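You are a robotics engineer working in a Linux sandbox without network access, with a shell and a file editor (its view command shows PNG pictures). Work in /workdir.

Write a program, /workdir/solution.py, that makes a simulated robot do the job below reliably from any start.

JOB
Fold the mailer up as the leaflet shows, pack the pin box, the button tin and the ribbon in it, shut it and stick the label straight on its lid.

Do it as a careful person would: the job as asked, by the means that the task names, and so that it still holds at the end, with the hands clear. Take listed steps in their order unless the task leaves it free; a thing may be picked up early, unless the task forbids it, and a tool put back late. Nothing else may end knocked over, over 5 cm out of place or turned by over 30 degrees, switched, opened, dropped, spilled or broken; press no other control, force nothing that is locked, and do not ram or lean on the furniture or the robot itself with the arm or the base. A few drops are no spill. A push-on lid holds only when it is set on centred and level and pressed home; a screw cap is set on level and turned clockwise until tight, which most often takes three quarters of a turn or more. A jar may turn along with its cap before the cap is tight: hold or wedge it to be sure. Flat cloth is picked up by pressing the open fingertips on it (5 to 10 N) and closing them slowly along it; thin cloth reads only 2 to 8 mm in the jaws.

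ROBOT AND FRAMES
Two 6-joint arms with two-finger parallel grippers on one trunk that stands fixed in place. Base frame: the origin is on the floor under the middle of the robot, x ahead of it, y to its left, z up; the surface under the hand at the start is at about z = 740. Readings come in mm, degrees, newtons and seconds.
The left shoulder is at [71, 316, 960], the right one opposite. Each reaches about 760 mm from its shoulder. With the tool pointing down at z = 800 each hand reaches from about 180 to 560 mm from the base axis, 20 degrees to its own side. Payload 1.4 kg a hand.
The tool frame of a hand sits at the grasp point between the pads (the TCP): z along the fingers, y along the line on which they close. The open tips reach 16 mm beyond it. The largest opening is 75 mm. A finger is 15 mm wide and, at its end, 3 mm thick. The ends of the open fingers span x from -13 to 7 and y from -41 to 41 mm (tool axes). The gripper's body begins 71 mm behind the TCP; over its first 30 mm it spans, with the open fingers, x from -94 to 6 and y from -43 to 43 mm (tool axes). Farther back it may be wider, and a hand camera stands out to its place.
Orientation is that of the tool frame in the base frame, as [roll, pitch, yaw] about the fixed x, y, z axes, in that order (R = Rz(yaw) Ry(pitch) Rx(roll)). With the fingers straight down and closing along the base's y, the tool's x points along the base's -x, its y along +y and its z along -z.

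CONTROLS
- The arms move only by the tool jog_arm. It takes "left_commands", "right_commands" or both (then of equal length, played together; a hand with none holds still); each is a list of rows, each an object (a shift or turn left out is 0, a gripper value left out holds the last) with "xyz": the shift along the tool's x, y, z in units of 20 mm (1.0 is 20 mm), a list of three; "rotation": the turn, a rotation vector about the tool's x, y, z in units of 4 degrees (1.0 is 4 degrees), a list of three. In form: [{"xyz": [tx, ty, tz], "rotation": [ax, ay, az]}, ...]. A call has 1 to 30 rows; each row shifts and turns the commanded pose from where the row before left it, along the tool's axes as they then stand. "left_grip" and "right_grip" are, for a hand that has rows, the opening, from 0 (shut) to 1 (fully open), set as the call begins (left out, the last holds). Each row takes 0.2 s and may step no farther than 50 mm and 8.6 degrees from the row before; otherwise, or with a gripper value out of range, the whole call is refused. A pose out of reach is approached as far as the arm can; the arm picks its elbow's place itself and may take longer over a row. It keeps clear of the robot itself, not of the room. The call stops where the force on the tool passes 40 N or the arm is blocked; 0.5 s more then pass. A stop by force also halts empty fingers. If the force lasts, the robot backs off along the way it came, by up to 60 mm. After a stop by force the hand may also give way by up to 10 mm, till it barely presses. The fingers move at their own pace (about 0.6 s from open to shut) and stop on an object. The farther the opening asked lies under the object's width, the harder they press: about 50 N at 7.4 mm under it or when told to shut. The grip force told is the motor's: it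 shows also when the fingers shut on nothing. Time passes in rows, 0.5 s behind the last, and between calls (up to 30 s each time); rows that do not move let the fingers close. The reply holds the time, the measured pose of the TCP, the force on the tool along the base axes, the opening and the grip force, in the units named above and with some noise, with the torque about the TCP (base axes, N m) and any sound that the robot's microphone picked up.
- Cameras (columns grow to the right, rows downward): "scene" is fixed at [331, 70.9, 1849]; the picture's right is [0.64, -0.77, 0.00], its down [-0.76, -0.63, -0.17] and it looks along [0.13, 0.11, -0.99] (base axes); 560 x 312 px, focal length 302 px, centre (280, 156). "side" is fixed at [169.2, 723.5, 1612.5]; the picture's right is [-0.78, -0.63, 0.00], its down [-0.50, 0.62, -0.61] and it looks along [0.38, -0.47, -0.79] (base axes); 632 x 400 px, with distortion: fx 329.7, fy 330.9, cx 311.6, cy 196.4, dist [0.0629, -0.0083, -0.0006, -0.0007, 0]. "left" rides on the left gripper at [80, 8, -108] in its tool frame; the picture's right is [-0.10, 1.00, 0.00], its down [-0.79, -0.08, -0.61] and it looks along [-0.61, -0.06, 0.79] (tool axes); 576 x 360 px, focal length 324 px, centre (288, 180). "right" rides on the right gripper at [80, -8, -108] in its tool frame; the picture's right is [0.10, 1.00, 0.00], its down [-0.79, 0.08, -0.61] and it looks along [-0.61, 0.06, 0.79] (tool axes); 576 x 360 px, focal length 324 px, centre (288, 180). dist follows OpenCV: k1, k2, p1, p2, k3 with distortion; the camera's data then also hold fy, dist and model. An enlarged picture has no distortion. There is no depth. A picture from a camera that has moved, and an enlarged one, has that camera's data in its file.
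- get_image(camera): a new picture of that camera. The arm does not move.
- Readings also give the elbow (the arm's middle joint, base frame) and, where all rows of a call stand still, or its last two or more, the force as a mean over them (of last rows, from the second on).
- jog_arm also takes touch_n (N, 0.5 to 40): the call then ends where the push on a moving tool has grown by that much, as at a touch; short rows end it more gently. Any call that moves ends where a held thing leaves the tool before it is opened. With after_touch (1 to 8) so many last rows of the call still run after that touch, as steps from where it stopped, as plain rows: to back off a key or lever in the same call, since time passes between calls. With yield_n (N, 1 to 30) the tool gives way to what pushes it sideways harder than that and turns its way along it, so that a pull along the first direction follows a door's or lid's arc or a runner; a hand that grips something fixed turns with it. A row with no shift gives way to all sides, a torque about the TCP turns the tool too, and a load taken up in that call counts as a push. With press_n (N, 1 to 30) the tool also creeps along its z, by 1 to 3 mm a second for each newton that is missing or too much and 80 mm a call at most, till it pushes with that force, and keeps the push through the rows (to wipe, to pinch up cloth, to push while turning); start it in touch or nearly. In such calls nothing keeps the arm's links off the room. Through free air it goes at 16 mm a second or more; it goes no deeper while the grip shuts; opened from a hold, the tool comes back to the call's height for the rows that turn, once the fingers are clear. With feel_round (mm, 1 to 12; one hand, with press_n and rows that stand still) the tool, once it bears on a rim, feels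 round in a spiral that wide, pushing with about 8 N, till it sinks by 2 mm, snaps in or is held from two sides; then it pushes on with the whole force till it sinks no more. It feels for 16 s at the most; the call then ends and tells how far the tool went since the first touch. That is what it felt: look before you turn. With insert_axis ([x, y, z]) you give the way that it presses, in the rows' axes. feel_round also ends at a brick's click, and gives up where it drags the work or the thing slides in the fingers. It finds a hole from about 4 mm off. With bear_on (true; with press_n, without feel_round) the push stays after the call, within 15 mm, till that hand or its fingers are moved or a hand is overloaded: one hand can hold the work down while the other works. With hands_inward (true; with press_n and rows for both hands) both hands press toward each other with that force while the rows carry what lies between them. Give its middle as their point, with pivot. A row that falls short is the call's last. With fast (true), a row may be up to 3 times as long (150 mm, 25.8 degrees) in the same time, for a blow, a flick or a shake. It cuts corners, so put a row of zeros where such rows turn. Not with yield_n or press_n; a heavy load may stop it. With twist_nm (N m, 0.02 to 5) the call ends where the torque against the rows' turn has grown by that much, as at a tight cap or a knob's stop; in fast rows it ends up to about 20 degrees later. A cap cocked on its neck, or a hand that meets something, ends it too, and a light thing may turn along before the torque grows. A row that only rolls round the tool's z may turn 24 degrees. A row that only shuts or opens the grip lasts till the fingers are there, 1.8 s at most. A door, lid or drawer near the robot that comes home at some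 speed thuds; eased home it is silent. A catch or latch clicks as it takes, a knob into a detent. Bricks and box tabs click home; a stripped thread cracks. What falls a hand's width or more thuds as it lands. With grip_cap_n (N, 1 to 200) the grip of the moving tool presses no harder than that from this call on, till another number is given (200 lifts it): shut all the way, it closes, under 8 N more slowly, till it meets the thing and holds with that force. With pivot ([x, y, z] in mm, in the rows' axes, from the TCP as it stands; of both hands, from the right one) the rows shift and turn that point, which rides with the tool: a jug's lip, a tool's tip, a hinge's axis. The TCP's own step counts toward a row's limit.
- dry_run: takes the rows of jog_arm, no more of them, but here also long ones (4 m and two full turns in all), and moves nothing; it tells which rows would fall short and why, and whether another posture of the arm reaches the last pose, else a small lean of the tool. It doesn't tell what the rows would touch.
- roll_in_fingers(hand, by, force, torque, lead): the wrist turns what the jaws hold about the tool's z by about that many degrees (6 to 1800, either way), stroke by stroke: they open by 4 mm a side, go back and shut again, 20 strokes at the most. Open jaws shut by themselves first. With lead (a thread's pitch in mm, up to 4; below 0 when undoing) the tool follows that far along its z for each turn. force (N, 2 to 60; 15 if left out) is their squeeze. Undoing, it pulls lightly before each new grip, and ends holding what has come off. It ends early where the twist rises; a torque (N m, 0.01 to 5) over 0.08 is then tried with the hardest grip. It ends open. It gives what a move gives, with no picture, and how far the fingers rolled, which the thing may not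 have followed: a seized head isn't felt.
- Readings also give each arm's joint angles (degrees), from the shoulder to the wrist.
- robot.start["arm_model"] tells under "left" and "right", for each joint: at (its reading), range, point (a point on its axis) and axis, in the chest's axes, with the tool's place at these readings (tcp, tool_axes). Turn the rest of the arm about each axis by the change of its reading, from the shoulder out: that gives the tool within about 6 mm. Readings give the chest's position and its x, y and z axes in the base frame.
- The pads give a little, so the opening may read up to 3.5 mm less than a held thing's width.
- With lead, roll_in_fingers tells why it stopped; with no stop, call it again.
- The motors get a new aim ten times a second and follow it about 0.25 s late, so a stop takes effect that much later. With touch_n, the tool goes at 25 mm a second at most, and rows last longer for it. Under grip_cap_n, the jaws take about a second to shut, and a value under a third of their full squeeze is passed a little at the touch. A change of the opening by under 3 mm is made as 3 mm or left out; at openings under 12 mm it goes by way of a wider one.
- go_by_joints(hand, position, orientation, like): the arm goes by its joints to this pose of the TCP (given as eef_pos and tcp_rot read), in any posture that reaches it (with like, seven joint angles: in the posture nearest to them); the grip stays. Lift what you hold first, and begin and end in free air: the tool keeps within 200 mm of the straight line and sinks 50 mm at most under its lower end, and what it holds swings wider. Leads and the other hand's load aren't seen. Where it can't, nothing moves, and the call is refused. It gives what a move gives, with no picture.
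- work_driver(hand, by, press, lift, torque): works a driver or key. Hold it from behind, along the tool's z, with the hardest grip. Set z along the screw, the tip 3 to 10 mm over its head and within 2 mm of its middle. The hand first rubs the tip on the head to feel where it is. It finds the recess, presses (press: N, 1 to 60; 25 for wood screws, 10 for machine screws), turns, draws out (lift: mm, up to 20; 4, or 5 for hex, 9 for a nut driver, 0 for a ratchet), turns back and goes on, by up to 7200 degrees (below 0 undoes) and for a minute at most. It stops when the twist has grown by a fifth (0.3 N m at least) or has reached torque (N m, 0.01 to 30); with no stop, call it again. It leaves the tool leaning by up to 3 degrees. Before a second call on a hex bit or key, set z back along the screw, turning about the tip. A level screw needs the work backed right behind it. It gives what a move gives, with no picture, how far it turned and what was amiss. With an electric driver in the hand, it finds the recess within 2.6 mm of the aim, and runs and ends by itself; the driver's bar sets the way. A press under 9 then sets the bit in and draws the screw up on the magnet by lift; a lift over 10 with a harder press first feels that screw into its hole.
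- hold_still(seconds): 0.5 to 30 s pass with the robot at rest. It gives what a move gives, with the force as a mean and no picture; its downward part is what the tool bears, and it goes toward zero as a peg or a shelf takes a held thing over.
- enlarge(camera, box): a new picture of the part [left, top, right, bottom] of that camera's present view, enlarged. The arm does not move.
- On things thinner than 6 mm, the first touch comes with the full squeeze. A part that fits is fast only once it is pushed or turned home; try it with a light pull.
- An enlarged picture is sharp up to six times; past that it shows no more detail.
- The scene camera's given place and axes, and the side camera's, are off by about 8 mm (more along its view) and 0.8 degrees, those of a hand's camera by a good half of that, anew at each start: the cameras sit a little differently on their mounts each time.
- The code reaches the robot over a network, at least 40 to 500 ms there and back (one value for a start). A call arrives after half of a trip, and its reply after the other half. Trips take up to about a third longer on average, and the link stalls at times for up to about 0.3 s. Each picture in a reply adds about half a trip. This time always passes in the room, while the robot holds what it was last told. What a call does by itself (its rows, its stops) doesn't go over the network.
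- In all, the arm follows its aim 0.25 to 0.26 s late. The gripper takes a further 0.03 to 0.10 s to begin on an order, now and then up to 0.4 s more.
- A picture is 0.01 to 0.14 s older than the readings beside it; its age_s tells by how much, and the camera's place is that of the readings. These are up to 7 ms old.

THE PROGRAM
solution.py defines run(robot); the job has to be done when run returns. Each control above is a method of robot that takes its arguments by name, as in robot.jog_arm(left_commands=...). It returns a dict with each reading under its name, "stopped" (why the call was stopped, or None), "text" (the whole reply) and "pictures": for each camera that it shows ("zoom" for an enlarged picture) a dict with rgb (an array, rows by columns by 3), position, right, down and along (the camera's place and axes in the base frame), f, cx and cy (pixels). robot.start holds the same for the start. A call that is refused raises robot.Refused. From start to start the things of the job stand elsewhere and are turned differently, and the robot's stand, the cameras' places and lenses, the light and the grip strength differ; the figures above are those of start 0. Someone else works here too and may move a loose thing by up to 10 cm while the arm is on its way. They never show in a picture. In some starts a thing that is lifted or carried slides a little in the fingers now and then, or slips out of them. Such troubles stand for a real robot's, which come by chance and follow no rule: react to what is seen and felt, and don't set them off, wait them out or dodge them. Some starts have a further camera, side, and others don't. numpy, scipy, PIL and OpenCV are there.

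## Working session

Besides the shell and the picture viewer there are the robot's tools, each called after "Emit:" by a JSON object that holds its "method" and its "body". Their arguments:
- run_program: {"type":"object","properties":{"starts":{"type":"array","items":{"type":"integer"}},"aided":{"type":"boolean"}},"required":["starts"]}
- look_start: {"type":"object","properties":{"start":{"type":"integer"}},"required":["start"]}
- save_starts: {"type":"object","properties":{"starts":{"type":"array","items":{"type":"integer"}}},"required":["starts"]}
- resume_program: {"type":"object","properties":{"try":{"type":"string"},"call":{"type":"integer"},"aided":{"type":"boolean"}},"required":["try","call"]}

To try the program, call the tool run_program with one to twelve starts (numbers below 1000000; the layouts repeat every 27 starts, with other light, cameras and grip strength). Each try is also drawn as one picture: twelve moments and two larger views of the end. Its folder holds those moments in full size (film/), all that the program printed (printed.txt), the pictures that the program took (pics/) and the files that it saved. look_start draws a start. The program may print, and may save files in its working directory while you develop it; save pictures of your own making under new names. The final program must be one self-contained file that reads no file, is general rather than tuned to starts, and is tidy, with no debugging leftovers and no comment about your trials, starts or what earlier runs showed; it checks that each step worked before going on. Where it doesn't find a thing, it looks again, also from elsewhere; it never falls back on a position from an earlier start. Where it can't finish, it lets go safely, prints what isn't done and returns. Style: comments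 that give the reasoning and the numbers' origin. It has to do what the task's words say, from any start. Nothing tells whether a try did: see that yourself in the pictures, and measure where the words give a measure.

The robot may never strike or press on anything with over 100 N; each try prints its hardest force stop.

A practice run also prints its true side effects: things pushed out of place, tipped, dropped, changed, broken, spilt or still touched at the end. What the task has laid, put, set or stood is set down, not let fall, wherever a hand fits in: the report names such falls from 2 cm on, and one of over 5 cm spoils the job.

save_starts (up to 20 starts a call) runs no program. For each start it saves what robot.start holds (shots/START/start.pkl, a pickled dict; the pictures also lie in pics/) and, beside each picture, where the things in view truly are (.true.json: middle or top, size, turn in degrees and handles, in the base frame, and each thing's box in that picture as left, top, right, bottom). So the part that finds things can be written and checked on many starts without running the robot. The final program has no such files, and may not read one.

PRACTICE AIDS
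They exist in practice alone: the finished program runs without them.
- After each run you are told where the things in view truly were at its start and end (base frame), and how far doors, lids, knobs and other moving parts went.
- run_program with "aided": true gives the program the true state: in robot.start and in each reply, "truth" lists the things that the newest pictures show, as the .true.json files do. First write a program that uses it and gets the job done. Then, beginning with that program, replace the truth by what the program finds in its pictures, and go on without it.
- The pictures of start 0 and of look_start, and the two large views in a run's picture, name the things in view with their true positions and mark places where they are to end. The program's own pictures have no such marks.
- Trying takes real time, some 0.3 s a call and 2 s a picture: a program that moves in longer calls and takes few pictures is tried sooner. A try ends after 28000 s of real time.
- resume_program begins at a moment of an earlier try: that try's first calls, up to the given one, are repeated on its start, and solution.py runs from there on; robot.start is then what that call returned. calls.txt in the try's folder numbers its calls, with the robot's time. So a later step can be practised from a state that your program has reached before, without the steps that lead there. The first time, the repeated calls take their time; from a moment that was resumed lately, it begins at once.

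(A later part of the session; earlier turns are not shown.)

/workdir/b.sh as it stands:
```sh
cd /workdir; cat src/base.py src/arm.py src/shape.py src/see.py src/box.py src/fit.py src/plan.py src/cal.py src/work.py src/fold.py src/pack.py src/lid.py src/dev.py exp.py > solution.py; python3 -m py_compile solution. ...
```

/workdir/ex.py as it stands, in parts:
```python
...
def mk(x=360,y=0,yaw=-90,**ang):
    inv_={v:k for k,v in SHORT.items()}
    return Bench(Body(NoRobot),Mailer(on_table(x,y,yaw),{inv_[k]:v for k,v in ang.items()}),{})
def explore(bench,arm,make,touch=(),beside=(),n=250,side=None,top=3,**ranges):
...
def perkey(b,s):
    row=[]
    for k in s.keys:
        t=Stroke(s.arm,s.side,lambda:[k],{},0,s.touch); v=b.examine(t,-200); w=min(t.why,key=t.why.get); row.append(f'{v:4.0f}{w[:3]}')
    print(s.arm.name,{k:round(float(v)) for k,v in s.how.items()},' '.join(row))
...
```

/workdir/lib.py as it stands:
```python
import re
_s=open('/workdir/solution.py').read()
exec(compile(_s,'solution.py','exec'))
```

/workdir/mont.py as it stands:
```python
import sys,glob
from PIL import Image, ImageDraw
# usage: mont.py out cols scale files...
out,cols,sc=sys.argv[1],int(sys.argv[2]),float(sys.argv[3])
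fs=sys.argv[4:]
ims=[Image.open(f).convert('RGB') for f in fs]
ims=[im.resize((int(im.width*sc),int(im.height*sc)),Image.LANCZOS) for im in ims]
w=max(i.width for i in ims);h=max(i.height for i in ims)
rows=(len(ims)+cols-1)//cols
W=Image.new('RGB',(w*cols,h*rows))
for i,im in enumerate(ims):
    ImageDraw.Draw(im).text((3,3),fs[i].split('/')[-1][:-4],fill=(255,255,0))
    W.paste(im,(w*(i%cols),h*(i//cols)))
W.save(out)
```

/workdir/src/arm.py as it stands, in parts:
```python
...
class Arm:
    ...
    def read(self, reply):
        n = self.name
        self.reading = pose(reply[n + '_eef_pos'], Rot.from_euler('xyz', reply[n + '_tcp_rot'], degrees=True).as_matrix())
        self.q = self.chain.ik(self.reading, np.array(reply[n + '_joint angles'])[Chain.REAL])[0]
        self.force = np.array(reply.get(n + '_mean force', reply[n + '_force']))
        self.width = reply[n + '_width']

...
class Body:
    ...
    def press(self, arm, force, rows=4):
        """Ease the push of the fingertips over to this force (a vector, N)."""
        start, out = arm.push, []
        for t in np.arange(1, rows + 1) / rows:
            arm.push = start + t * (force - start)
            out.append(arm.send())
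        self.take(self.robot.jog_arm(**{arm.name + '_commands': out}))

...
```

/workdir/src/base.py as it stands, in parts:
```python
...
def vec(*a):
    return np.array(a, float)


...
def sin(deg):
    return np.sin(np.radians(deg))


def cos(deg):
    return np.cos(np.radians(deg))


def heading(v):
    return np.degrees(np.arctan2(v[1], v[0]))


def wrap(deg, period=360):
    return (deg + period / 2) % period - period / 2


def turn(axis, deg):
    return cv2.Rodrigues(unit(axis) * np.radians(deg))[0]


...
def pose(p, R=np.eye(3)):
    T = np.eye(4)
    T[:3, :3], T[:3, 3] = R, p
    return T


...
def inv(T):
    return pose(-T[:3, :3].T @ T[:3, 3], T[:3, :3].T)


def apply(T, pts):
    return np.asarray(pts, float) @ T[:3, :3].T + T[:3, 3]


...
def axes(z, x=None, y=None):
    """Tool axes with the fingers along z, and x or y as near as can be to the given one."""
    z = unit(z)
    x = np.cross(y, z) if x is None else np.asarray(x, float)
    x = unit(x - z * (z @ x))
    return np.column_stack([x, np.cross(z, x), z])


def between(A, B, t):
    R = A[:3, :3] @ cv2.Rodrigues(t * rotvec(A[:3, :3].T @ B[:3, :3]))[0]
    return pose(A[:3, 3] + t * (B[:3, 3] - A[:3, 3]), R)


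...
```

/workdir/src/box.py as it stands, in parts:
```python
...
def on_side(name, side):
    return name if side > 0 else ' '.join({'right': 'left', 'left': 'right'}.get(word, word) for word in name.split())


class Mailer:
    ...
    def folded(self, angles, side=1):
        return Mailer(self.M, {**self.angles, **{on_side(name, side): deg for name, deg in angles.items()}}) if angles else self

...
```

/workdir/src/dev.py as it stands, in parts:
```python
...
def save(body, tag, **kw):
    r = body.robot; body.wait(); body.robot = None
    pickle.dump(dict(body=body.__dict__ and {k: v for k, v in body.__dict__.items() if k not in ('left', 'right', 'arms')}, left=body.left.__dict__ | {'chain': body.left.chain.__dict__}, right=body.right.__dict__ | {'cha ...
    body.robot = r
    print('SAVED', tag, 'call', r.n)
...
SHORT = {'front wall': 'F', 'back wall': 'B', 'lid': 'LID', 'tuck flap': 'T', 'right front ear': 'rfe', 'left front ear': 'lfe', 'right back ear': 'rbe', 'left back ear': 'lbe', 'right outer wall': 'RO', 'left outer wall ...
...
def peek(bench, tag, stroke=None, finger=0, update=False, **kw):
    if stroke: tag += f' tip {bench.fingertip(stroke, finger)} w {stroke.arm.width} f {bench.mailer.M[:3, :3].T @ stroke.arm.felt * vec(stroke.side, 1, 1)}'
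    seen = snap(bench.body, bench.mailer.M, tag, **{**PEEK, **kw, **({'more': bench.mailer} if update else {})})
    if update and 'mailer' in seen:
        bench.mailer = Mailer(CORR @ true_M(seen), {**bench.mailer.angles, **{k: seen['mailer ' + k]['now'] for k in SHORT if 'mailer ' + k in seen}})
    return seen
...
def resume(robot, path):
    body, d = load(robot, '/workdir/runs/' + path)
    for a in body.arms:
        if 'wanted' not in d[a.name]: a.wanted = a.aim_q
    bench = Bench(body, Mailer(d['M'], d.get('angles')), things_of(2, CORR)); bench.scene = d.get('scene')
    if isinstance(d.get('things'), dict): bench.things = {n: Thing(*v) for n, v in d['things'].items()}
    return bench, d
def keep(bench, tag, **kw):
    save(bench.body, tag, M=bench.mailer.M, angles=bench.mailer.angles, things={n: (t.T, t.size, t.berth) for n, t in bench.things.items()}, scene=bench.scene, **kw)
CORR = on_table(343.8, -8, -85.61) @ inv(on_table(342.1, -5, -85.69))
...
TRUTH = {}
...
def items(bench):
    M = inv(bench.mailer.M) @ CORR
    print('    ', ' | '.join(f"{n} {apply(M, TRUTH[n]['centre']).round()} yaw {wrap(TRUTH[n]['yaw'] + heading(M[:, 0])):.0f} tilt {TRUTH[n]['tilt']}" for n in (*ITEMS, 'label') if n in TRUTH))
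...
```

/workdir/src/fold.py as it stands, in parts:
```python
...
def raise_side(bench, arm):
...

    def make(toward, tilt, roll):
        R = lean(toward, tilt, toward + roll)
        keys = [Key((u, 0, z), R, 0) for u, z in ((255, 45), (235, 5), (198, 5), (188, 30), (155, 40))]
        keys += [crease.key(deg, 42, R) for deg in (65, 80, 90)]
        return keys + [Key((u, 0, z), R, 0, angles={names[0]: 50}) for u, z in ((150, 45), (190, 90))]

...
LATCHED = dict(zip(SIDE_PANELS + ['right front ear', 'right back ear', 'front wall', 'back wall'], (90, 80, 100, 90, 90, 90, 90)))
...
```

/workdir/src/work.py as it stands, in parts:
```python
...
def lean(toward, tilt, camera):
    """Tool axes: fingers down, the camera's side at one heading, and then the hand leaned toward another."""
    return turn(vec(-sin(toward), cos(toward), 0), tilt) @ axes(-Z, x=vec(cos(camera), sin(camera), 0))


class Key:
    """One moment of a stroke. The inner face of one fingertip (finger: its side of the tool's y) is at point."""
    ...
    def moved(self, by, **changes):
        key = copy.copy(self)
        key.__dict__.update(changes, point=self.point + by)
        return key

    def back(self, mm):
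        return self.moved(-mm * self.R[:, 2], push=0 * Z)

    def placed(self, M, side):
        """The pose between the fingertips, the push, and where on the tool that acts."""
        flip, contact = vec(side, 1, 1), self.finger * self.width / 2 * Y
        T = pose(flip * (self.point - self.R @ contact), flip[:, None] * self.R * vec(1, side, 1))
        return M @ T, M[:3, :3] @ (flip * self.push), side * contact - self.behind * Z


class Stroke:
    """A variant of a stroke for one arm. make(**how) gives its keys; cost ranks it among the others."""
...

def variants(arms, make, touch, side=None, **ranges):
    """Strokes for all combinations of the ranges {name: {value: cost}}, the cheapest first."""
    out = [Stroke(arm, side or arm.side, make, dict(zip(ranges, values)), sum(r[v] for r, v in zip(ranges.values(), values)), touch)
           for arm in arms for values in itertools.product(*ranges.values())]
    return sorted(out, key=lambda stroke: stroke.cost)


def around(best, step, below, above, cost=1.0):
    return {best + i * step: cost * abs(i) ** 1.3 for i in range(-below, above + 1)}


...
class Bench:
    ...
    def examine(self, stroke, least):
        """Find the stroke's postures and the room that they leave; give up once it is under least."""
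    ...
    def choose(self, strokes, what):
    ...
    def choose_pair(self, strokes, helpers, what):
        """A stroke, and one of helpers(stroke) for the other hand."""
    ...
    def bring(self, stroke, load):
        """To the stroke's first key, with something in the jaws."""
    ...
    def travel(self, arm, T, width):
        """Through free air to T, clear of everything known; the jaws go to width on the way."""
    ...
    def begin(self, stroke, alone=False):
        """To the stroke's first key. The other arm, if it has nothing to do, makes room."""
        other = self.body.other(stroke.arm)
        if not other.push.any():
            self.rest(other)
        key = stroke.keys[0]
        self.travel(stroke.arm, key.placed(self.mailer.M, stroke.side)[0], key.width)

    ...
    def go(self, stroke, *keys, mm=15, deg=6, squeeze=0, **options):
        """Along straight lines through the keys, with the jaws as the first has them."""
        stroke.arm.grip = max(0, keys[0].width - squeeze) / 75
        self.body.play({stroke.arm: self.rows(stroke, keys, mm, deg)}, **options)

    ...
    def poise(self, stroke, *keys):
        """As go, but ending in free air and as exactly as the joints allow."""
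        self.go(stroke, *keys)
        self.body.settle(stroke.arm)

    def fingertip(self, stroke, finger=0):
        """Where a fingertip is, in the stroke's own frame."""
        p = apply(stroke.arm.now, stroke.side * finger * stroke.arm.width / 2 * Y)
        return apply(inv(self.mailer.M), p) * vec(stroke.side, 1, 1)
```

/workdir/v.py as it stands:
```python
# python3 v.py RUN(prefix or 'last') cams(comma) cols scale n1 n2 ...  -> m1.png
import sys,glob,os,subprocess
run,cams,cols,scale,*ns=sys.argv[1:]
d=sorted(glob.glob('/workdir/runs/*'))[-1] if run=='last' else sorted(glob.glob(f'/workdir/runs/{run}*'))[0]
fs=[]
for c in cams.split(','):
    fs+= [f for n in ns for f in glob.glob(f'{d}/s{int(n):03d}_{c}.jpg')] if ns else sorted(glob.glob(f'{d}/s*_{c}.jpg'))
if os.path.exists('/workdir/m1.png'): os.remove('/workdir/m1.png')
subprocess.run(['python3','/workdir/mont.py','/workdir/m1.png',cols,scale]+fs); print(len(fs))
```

```bash
cd /workdir
cat > src/label.py <<'E'


# ---------------------------------------------------------------------------------------------- the label

LID_TOP = 62.0          # height of the shut lid
BITE = 13               # how far the jaws reach over the label's free end, of the 20 mm that overhang the feeder


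def by_label(F, y, z, dip, camera, width=0):
    """The fingers point along the label (its frame is F), dipping by dip; the arm does not reach it with level ones."""
    return Key(apply(F, (0, y, z)), F[:3, :3] @ turn(X, -dip) @ axes(Y, camera * X), width)


def take_label(bench, T):
    F = inv(bench.mailer.M) @ T

    def make(dip, camera):
        opened = by_label(F, BITE - 40, 0, dip, camera, 30)
        return [opened.back(45), opened] + [by_label(F, BITE - 40 + y, z, dip, camera) for y, z in ((0, 0), (5, 25), (14, 50), (0, 90))]

    stroke = bench.choose(variants(bench.body.arms, make, ['feeder'], side=1, dip=around(30, 5, 0, 6), camera={1: 0, -1: 0.5}), 'take the label')
    keys = stroke.keys
    bench.begin(stroke)
    bench.poise(stroke, keys[1]); lpeek(bench, stroke, 'open')
    bench.go(stroke, *[keys[2]] * 4); lpeek(bench, stroke, 'shut')
    for key in keys[3:]:
        bench.go(stroke, key, mm=4); lpeek(bench, stroke, 'up')
    return stroke
E
sed -i 's/lid,dev/lid,label,dev/; s#src/lid.py#src/lid.py src/label.py#' b.sh; cat b.sh
cat >> src/dev.py <<'E'
def lpeek(bench, stroke, tag):
    peek(bench, tag, stroke, at=bench.fingertip(stroke) * vec(stroke.side, 1, 1) + 20 * Y, size=70, cams=('side', stroke.arm.name))
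    t = TRUTH.get('label'); M = inv(bench.mailer.M) @ CORR
    if t: print('     label', apply(M, t['centre']).round(), round(wrap(t['yaw'] + heading(M[:, 0]))), {k: v for k, v in t.items() if k not in ('name', 'centre', 'box', 'yaw')})
E
cat > exp.py <<'E'
def run(robot):
    bench, d = resume(robot, '072_start2/shut.pkl'); L, R = arms = bench.body.arms; SHORT.clear()
    s = take_label(bench, bench.things['feeder'].T @ pose(vec(0, -43, 75))); keep(bench, 'taken')
    F = pose(LID_TOP * Z); c = s.how['camera']
    put = Stroke(R, 1, lambda: [by_label(F, y, z, dip, c) for y, z, dip in ((-15, 75, 35), (-15, 45, 35), (-19, 30, 35), (-23, 18, 35), (-26, 6, 32))], {}, 0, [])
    bench.bring(put, 40)
    for key in put.keys:
        bench.poise(put, key); lpeek(bench, put, f'{key.point}')
    keep(bench, 'down')
    bench.go(put, *[key.moved(4 * Z, width=10)] * 4); lpeek(bench, put, 'open')
    bench.go(put, key.moved(vec(0, -30, 6), width=10), mm=3); lpeek(bench, put, 'back')
E
sh b.sh; timeout 300 python3 dry.py | tail
```

```text
cd /workdir; cat src/base.py src/arm.py src/shape.py src/see.py src/box.py src/fit.py src/plan.py src/cal.py src/work.py src/fold.py src/pack.py src/lid.py src/label.py src/dev.py exp.py > solution.py; python3 -m py_compile solution.py
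  * take the label left {'dip': 30, 'camera': 1} {}
dry ok 1.4 sTIGHT before [  0. -15. 137.] tip [  0.1 -15.  137. ] w 0.0 f [0. 0. 0.] {'arm': -49}
TIGHT before [  0. -15. 107.] tip [  0.1 -15.  107. ] w 0.0 f [0. 0. 0.] {'arm': -35}
TIGHT before [  0. -19.  92.] tip [  0.1 -19.   92. ] w 0.0 f [0. 0. 0.] {'arm': -14}
```

```bash
cd /workdir && sed -i "s/variants(bench.body.arms, make, \['feeder'\]/variants([bench.body.right], make, ['feeder']/" src/label.py; sh b.sh; timeout 300 python3 dry.py | tail
```

```text
  * take the label right {'dip': 30, 'camera': 1} {}
dry ok 0.4 s
```

Emit:
{"method": "resume_program", "body": {"try": "072_start2", "call": 823, "aided": true}}

```text
start 2: the program ran to its end; ended at 1577 s after 66 calls; force stops 0; side effects: parcel label is still touched; picture: runs/074_start2/film.png
truly, at the start (base frame, mm): mailer middle [342.0, -5.0, 741.0], turned -86.0 degrees; pin box middle [394.0, 351.0, 756.0], turned 142.0 degrees; mailer inside top [346.0, -5.0, 743.0], turned -86.0 degrees; button tin middle [448.0, 407.0, 756.0], turned 124.0 degrees; ribbon middle [339.0, 294.0, 756.0], turned 156.0 degrees; label middle [576.0, -270.0, 815.0], turned -113.0 degrees; mailer front wall middle [263.0, -11.0, 741.0], turned to 0.0 degrees (shut 90.0, open 0.0); mailer right front ear middle [273.0, -122.0, 741.0], turned to -0.0 degrees (shut 90.0, open 0.0); mailer right outer wall middle [351.0, -129.0, 741.0], turned to -0.0 degrees (shut 90.0, open 0.0); mailer left front ear middle [256.0, 100.0, 741.0], turned to -0.0 degrees (shut 90.0, open 0.0); mailer back wall middle [422.0, 1.0, 741.0], turned to -0.0 degrees (shut 90.0, open 0.0); mailer right wall top middle [354.0, -162.0, 741.0], turned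 to -0.0 degrees (shut 90.0, open 0.0); mailer left outer wall middle [333.0, 119.0, 741.0], turned to -0.0 degrees (shut 90.0, open 0.0); mailer right back ear middle [428.0, -110.0, 741.0], turned to 0.0 degrees (shut 90.0, open 0.0); mailer right inner wall middle [356.0, -195.0, 741.0], turned to -0.0 degrees (shut 90.0, open 0.0); mailer left wall top middle [330.0, 153.0, 741.0], turned to -0.0 degrees (shut 90.0, open 0.0)
truly, at the end (base frame, mm): label middle [362.0, -23.0, 807.0], turned -90.0 degrees; mailer lid middle [357.0, -20.0, 801.0], turned to 91.0 degrees (shut 90.0, open 0.0); mailer tuck flap middle [310.0, -20.0, 772.0], turned to 88.6 degrees (shut 90.0, open 0.0); mailer front wall middle [307.0, -20.0, 772.0], turned to 89.3 degrees (shut 90.0, open 0.0); mailer back wall middle [405.0, -20.0, 772.0], turned to 91.1 degrees (shut 90.0, open 0.0); mailer left wall top middle [356.0, 70.0, 803.0], turned to 82.5 degrees (shut 90.0, open 0.0); mailer left lid wing middle [358.0, 62.0, 779.0], turned to 89.0 degrees (shut 90.0, open 0.0); mailer right lid wing middle [358.0, -101.0, 779.0], turned to 92.4 degrees (shut 90.0, open 0.0); mailer right wall top middle [356.0, -110.0, 802.0], turned to 93.5 degrees (shut 90.0, open 0.0); mailer left inner wall middle [356.0, 66.0, 774.0], turned to 96.7 degrees (shut 90.0, open 0.0); mailer right front ear middle [328.0, -110.0, 771.0], turned to 89.4 degrees (shut 90.0, open 0.0); mailer right inner wall middle [356.0, -106.0, 772.0], turned to 85.9 degrees (shut 90.0, open 0.0); mailer left outer wall middle [356.0, 74.0, 772.0], turned to 89.6 degrees (shut 90.0, open 0.0); mailer right outer wall middle [356.0, -113.0, 772.0], turned to 89.6 degrees (shut 90.0, open 0.0); parts board middle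 [394.0, 350.0, 744.0], turned 136.0 degrees; label feeder middle [616.0, -286.0, 777.0], turned -113.0 degrees
truly, parts that move: mailer front wall turns from 90 (shut) to 0 (open) degrees: 0 at the start, 0 to 89.3 on the way, 89.3 at the end; mailer right front ear turns from 90 (shut) to 0 (open) degrees: -0 at the start, -0 to 89.4 on the way, 89.4 at the end; mailer right outer wall turns from 90 (shut) to 0 (open) degrees: -0 at the start, -0 to 89.6 on the way, 89.6 at the end; mailer left front ear turns from 90 (shut) to 0 (open) degrees: -0 at the start, -0 to -0 on the way, -0 at the end; mailer back wall turns from 90 (shut) to 0 (open) degrees: -0 at the start, -0 to 91.2 on the way, 91.1 at the end; mailer right wall top turns from 90 (shut) to 0 (open) degrees: -0 at the start, -0 to 93.5 on the way, 93.5 at the end; mailer left outer wall turns from 90 (shut) to 0 (open) degrees: -0 at the start, -0 to 89.6 on the way, 89.6 at the end; mailer right back ear turns from 90 (shut) to 0 (open) degrees: 0 at the start, 0 to 0 on the way, 0 at the end
  * take the label right {'dip': 30, 'camera': 1} {}
[832] open tip [250.9 154.4  76.2] w 30.0 f [-0.3 -0.5  0.7]:  
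     label [262. 177.  75.] -25 {'size': [55.0, 80.0, 0.0], 'tilt': 0, 'foot_top_z': [815.0, 816.0]}
[835] shut tip [250.3 153.3  83.4] w 0.3 f [ 0.9  3.  -2. ]:  
     label [262. 178.  82.] -25 {'size': [55.0, 80.0, 0.0], 'tilt': 1, 'foot_top_z': [815.0, 829.0]}
[838] up tip [252.8 156.9  97.7] w 0.3 f [-0.  -0.   0.2]:  
     label [264. 181.  89.] -25 {'size': [55.0, 80.0, 0.0], 'tilt': 20, 'foot_top_z': [815.0, 844.0]}
[841] up tip [256.8 165.6 124.8] w 0.3 f [-0.   0.5  0.3]:  
     label [268. 186. 108.] -25 {'size': [55.0, 80.0, 0.0], 'tilt': 35, 'foot_top_z': [826.0, 871.0]}
[844] up tip [249.6 151.6 163.8] w 0.3 f [ 0.5  1.1 -0.3]:  
     label [262. 172. 147.] -25 {'size': [55.0, 80.0, 0.0], 'tilt': 35, 'foot_top_z': [864.0, 909.0]}
SAVED taken call 846
[854] [  0. -15. 137.] tip [  0.5 -15.4 135.6] w 0.3 f [-0.1  0.2 -0.1]:  
     label [  3.   7. 116.] 0 {'size': [55.0, 80.0, 0.0], 'tilt': 40, 'foot_top_z': [831.0, 882.0]}
[857] [  0. -15. 107.] tip [ -0.  -14.4 107.4] w 0.3 f [-0.2  0.1  0.1]:  
     label [ 2.  8. 89.] 0 {'size': [55.0, 80.0, 0.0], 'tilt': 40, 'foot_top_z': [804.0, 854.0]}
[865] [  0. -19.  92.] tip [ -1.2 -18.4  93. ] w 0.3 f [-0.1  0.3 -0.1]:  
     label [ 3. 10. 81.] 0 {'size': [55.0, 80.0, 0.0], 'tilt': 24, 'foot_top_z': [804.0, 838.0]}
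[873] [  0. -23.  80.] tip [  0.6 -23.4  79.8] w 0.3 f [ 0.2 -0.2 -0.1]:  
     label [ 4.  7. 75.] 0 {'size': [55.0, 80.0, 0.0], 'tilt': 11, 'foot_top_z': [804.0, 826.0]}
[881] [  0. -26.  68.] tip [ -0.6 -24.7  70.3] w 0.3 f [-0.2  0.2 -0.4]:  | M 1.0 -2.0 -0.0 
     label [ 3.  5. 69.] 0 {'size': [55.0, 80.0, 0.0], 'tilt': 2, 'foot_top_z': [802.0, 816.0]}
SAVED down call 883
[885] open tip [  1.3 -26.   68.8] w 10.2 f [-0.2 -0.4  0.6]:  | M 1.9 -3.4 0.2 
     label [ 4.  2. 66.] 0 {'size': [55.0, 80.0, 0.0], 'tilt': 2, 'foot_top_z': [802.0, 810.0]}
[888] back tip [  0.2 -56.2  72.1] w 10.2 f [ 0.4 -0.7  0.1]:  
     label [  8. -28.  67.] -2 {'size': [55.0, 80.0, 0.0], 'tilt': 2, 'foot_top_z': [802.0, 812.0]}
```

```bash
cd /workdir && python3 v.py 074 side,right 6 0.45 835 841 857 873 881 888
```

```text
12
```

View /workdir/m1.png

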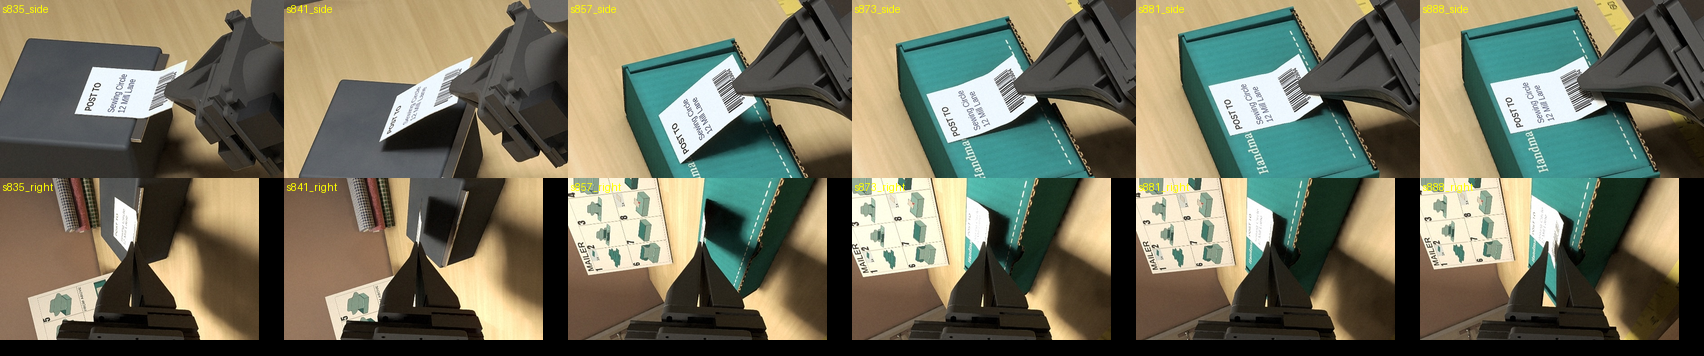

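```bash
cd /workdir
cat >> src/label.py <<'E'


def on_label(arms, places, width):
    """The fingertips press on the label at each of these places (v), lifting in between."""
    def make(toward, tilt):
        R = lean(toward, tilt, toward)
        downs = [Key((-5 * cos(tilt) * cos(toward), v, LID_TOP + 6 * sin(tilt)), R, width) for v in places]
        keys = [key for down in downs for key in (down.moved(7 * Z), down, down.moved(0, push=-12 * Z), down, down.moved(7 * Z))]
        return [keys[0].back(45)] + keys + [keys[-1].back(45)]

    return variants(arms, make, ['lid'], toward=around(-90, 15, 0, 0) if width else around(10, 15, 2, 2), tilt=around(10, 8, 1, 2) if width else around(40, 8, 2, 1))


def stick_label(bench, arm, camera):
    def make(dip):
        F = pose(LID_TOP * Z)
        free = 80 - BITE
        touch = vec(38 - free * cos(dip + 4), free * sin(dip + 4))
        down = by_label(F, BITE - 41, 6, dip, camera)
        return [by_label(F, *(touch + (0, z)), dip, camera) for z in (40, 8, 0)] + [by_label(F, BITE - 38, 19, dip, camera), down,
                down.moved(3 * Z, width=10), down.moved(vec(0, -45, 8), width=10), down.moved(vec(0, -50, 45), width=10)]

    stroke, helper = bench.choose_pair(variants([arm], make, ['lid', 'front wall', 'tuck flap'], side=1, dip=around(35, 5, 1, 4)),
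                                       lambda stroke: on_label([bench.body.other(arm)], (25, 2), 0), 'stick the label on')
    keys = stroke.keys
    bench.bring(stroke, 40)
    bench.poise(stroke, keys[1]); lpeek(bench, stroke, 'over')
    bench.go(stroke, *keys[2:5], mm=3); lpeek(bench, stroke, 'down')
    other = helper.keys
    bench.travel(helper.arm, other[0].placed(bench.mailer.M, helper.side)[0], 0)
    bench.poise(helper, other[1])
    bench.go(helper, *other[2:9], mm=4); lpeek(bench, helper, 'pressed')
    bench.go(stroke, *[keys[5]] * 3)
    for t in (0.25, 0.5, 1):
        bench.go(stroke, keys[5].moved(t * (keys[6].point - keys[5].point)), mm=3); lpeek(bench, stroke, 'back')
    bench.go(stroke, keys[7])
    bench.go(helper, *other[9:], mm=8); lpeek(bench, helper, 'free')
    stroke = bench.choose(on_label(bench.body.arms, (34, 22, 10, -2, -14, -25, -33), 30), 'press the label down')
    bench.begin(stroke)
    bench.poise(stroke, stroke.keys[1])
    bench.go(stroke, *stroke.keys[2:], mm=8); lpeek(bench, stroke, 'done')
E
cat > exp.py <<'E'
def run(robot):
    bench, d = resume(robot, '074_start2/taken.pkl'); L, R = arms = bench.body.arms; SHORT.clear()
    stick_label(bench, R, 1); keep(bench, 'done')
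E
sh b.sh; timeout 300 python3 dry.py | tail
```

```text
  * stick the label on right {'dip': 35} {'trunk': 9}
  * stick the label on left {'toward': 40, 'tilt': 48} {'reach': -6, 'card': 11, 'arm': -7}
  * press the label down right {'toward': -90, 'tilt': 10} {'card': 4}
dry ok 3.9 s
```

```bash
cd /workdir && cat > t1.py <<'E'
from ex import *
SH={**LATCHED,**{on_side(k,-1):v for k,v in LATCHED.items()},'lid':90,'tuck flap':90,'right lid wing':90,'left lid wing':90}
for pos in ((390,-14,-88),):
    b=mk(*pos); b.mailer=b.mailer.folded(SH)
    L,R=b.body.arms
    s=Stroke(R,1,lambda:[by_label(pose(LID_TOP*Z),-28,6,35,1,10)],{},0,['lid']); b.examine(s,-100)
    for t in on_label([L],(25,2),0)[:3]: perkey(b,t)
    def make(toward,tilt,roll):
        return [Key((0,v,LID_TOP+4),lean(toward,tilt,toward+roll),0,push=-f*Z) for v in (25,2) for f in (0,12)]
    explore(b,L,make,['lid'],s.shapes,n=150,toward=(-60,70),tilt=(0,60),roll=(-120,60))
E
timeout 500 python3 t1.py
```

```text
left {'toward': 10, 'tilt': 40}   42car   20car   18car   18car   18car   20car   42car   40car   40car   40car   42car   50tru
left {'toward': -5, 'tilt': 40}   46car   21car   20car   20car   20car   21car   44car   42car   42car   42car   44car   50tru
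left {'toward': 10, 'tilt': 32}   46car   20car   19car   19car   19car   20car   43car   41car   41car   41car   43car   50tru
16 {'toward': 35, 'tilt': 40, 'roll': -40} {'card': 17, 'arm': 16}
16 {'toward': 34, 'tilt': 33, 'roll': -37} {'card': 18, 'arm': 16}
16 {'toward': 38, 'tilt': 37, 'roll': -39} {'card': 17, 'arm': 16}
```

```bash
cd /workdir && python3 - <<'E'
s=open('src/label.py').read()
s=s.replace("def on_label(arms, places, width):","def on_label(arms, places, width, **ranges):").replace("""    def make(toward, tilt):
        R = lean(toward, tilt, toward)
        downs = [Key((-5 * cos(tilt) * cos(toward), v,""","""    def make(toward, tilt, roll):
        R = lean(toward, tilt, toward + roll)
        downs = [Key((0, v,""")
s=s.replace("toward=around(-90, 15, 0, 0) if width else around(10, 15, 2, 2), tilt=around(10, 8, 1, 2) if width else around(40, 8, 2, 1))","**ranges)")
s=s.replace("(25, 2), 0),","(25, 2), 0, toward=around(35, 15, 2, 1), tilt=around(38, 8, 1, 1), roll=around(-40, 20, 1, 1)),")
s=s.replace("-33), 30),","-33), 30, toward={-90: 0}, tilt=around(10, 8, 1, 2), roll={0: 0}),")
open('src/label.py','w').write(s)
E
sh b.sh; timeout 300 python3 dry.py | tail
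```

```text
  * stick the label on right {'dip': 35} {'trunk': 9}
  * stick the label on left {'toward': 35, 'tilt': 38, 'roll': -40} {'reach': 11, 'arm': 9}
  * press the label down right {'toward': -90, 'tilt': 10, 'roll': 0} {'card': 4}
dry ok 1.0 s
```

Emit:
{"method": "resume_program", "body": {"try": "074_start2", "call": 846, "aided": true}}

```text
start 2: the program ran to its end; ended at 1620 s after 52 calls; force stops 0; side effects: none; picture: runs/075_start2/film.png
truly, at the start (base frame, mm): mailer middle [342.0, -5.0, 741.0], turned -86.0 degrees; pin box middle [394.0, 351.0, 756.0], turned 142.0 degrees; mailer inside top [346.0, -5.0, 743.0], turned -86.0 degrees; button tin middle [448.0, 407.0, 756.0], turned 124.0 degrees; ribbon middle [339.0, 294.0, 756.0], turned 156.0 degrees; label middle [576.0, -270.0, 815.0], turned -113.0 degrees; mailer front wall middle [263.0, -11.0, 741.0], turned to 0.0 degrees (shut 90.0, open 0.0); mailer right front ear middle [273.0, -122.0, 741.0], turned to -0.0 degrees (shut 90.0, open 0.0); mailer right outer wall middle [351.0, -129.0, 741.0], turned to -0.0 degrees (shut 90.0, open 0.0); mailer left front ear middle [256.0, 100.0, 741.0], turned to -0.0 degrees (shut 90.0, open 0.0); mailer back wall middle [422.0, 1.0, 741.0], turned to -0.0 degrees (shut 90.0, open 0.0); mailer right wall top middle [354.0, -162.0, 741.0], turned to -0.0 degrees (shut 90.0, open 0.0); mailer left outer wall middle [333.0, 119.0, 741.0], turned to -0.0 degrees (shut 90.0, open 0.0); mailer right back ear middle [428.0, -110.0, 741.0], turned to 0.0 degrees (shut 90.0, open 0.0); mailer right inner wall middle [356.0, -195.0, 741.0], turned to -0.0 degrees (shut 90.0, open 0.0); mailer left wall top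 middle [330.0, 153.0, 741.0], turned to -0.0 degrees (shut 90.0, open 0.0)
truly, at the end (base frame, mm): label middle [392.0, -18.0, 802.0], turned -88.0 degrees; mailer lid middle [390.0, -14.0, 800.0], turned to 91.5 degrees (shut 90.0, open 0.0); mailer front wall middle [340.0, -16.0, 772.0], turned to 89.2 degrees (shut 90.0, open 0.0); mailer tuck flap middle [343.0, -16.0, 771.0], turned to 88.1 degrees (shut 90.0, open 0.0); mailer left wall top middle [386.0, 76.0, 803.0], turned to 82.5 degrees (shut 90.0, open 0.0); mailer right wall top middle [393.0, -104.0, 802.0], turned to 93.4 degrees (shut 90.0, open 0.0); mailer right lid wing middle [394.0, -95.0, 778.0], turned to 92.4 degrees (shut 90.0, open 0.0); mailer left lid wing middle [388.0, 68.0, 778.0], turned to 89.2 degrees (shut 90.0, open 0.0); mailer back wall middle [438.0, -13.0, 772.0], turned to 91.3 degrees (shut 90.0, open 0.0); mailer left inner wall middle [386.0, 72.0, 774.0], turned to 96.7 degrees (shut 90.0, open 0.0); mailer right inner wall middle [393.0, -101.0, 772.0], turned to 85.9 degrees (shut 90.0, open 0.0); mailer left outer wall middle [386.0, 79.0, 772.0], turned to 89.6 degrees (shut 90.0, open 0.0); mailer right outer wall middle [393.0, -108.0, 772.0], turned to 89.6 degrees (shut 90.0, open 0.0); parts board middle [394.0, 350.0, 744.0], turned 136.0 degrees; label feeder middle [616.0, -286.0, 777.0], turned -113.0 degrees
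truly, parts that move: mailer front wall turns from 90 (shut) to 0 (open) degrees: 0 at the start, 0 to 89.3 on the way, 89.2 at the end; mailer right front ear turns from 90 (shut) to 0 (open) degrees: -0 at the start, -0 to 89.4 on the way, 89.4 at the end; mailer right outer wall turns from 90 (shut) to 0 (open) degrees: -0 at the start, -0 to 89.6 on the way, 89.6 at the end; mailer left front ear turns from 90 (shut) to 0 (open) degrees: -0 at the start, -0 to 89.4 on the way, 89.4 at the end; mailer back wall turns from 90 (shut) to 0 (open) degrees: -0 at the start, -0 to 91.3 on the way, 91.3 at the end; mailer right wall top turns from 90 (shut) to 0 (open) degrees: -0 at the start, -0 to 93.5 on the way, 93.4 at the end; mailer left outer wall turns from 90 (shut) to 0 (open) degrees: -0 at the start, -0 to 89.6 on the way, 89.6 at the end; mailer right back ear turns from 90 (shut) to 0 (open) degrees: 0 at the start, 0 to 0 on the way, 0 at the end
  * stick the label on right {'dip': 35} {'trunk': 9}
  * stick the label on left {'toward': 35, 'tilt': 38, 'roll': -40} {'reach': 11, 'arm': 9}
[854] over tip [  0.7 -13.6 112. ] w 0.3 f [ 0.  -0.6  0.4]:  
     label [ 3.  9. 93.] 0 {'size': [55.0, 80.0, 0.0], 'tilt': 39, 'foot_top_z': [808.0, 858.0]}
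[857] down tip [ -1.1 -25.7  70.8] w 0.3 f [-0.2 -0.2 -0.3]:  
     label [ 4.  5. 69.] 0 {'size': [55.0, 80.0, 0.0], 'tilt': 3, 'foot_top_z': [801.0, 817.0]}
[868] pressed tip [-0.8  2.3 67.6] w 0.0 f [ -0.1  -0.1 -13. ]:  
     label [ 4.  5. 69.] 0 {'size': [55.0, 80.0, 0.0], 'tilt': 3, 'foot_top_z': [801.0, 817.0]}
[872] back tip [ -0.1 -38.   71.3] w 10.2 f [ 0.1 -1.1  0.8]:  
     label [ 4.  2. 63.] 0 {'size': [55.0, 80.0, 0.0], 'tilt': 3, 'foot_top_z': [801.0, 804.0]}
[875] back tip [ -0.8 -50.   72.1] w 10.2 f [ 0.1 -0.6  0.5]:  | M 0.1 -0.6 0.2 
     label [ 4.  2. 63.] 0 {'size': [55.0, 80.0, 0.0], 'tilt': 3, 'foot_top_z': [801.0, 804.0]}
[878] back tip [  0.  -72.2  74.6] w 10.2 f [-0.2 -0.5  0.6]:  | M 0.1 -0.6 0.2 
     label [ 4.  2. 63.] 0 {'size': [55.0, 80.0, 0.0], 'tilt': 3, 'foot_top_z': [801.0, 804.0]}
[882] free tip [ 22.8  16.4 101.8] w 0.0 f [0.7 0.2 0.7]:  | M 0.1 -0.6 0.2 
     label [ 4.  2. 62.] 0 {'size': [55.0, 80.0, 0.0], 'tilt': 3, 'foot_top_z': [800.0, 804.0]}
  * press the label down right {'toward': -90, 'tilt': 10, 'roll': 0} {'card': 4}
[896] done tip [  0.1 -40.4 113.2] w 30.4 f [-0.3  0.2 -0.8]:  | M 0.2 -0.6 0.2 
     label [ 4.  2. 62.] 0 {'size': [55.0, 80.0, 0.0], 'tilt': 3, 'foot_top_z': [800.0, 804.0]}
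SAVED done call 898
```

```bash
cd /workdir
python3 -c "
from PIL import Image
im=Image.open('runs/075_start2/film.png'); print(im.size); w,h=im.size
im.crop((0,int(h*0.55),w,h)).save('m1.png')"; python3 mont.py m2.png 4 0.8 $(for i in 0 1 3 7 10 11 12 14 15 20 25 26; do ls shots/$i/pics/*scene.png; done)
```

```text
(1280, 1000)
```

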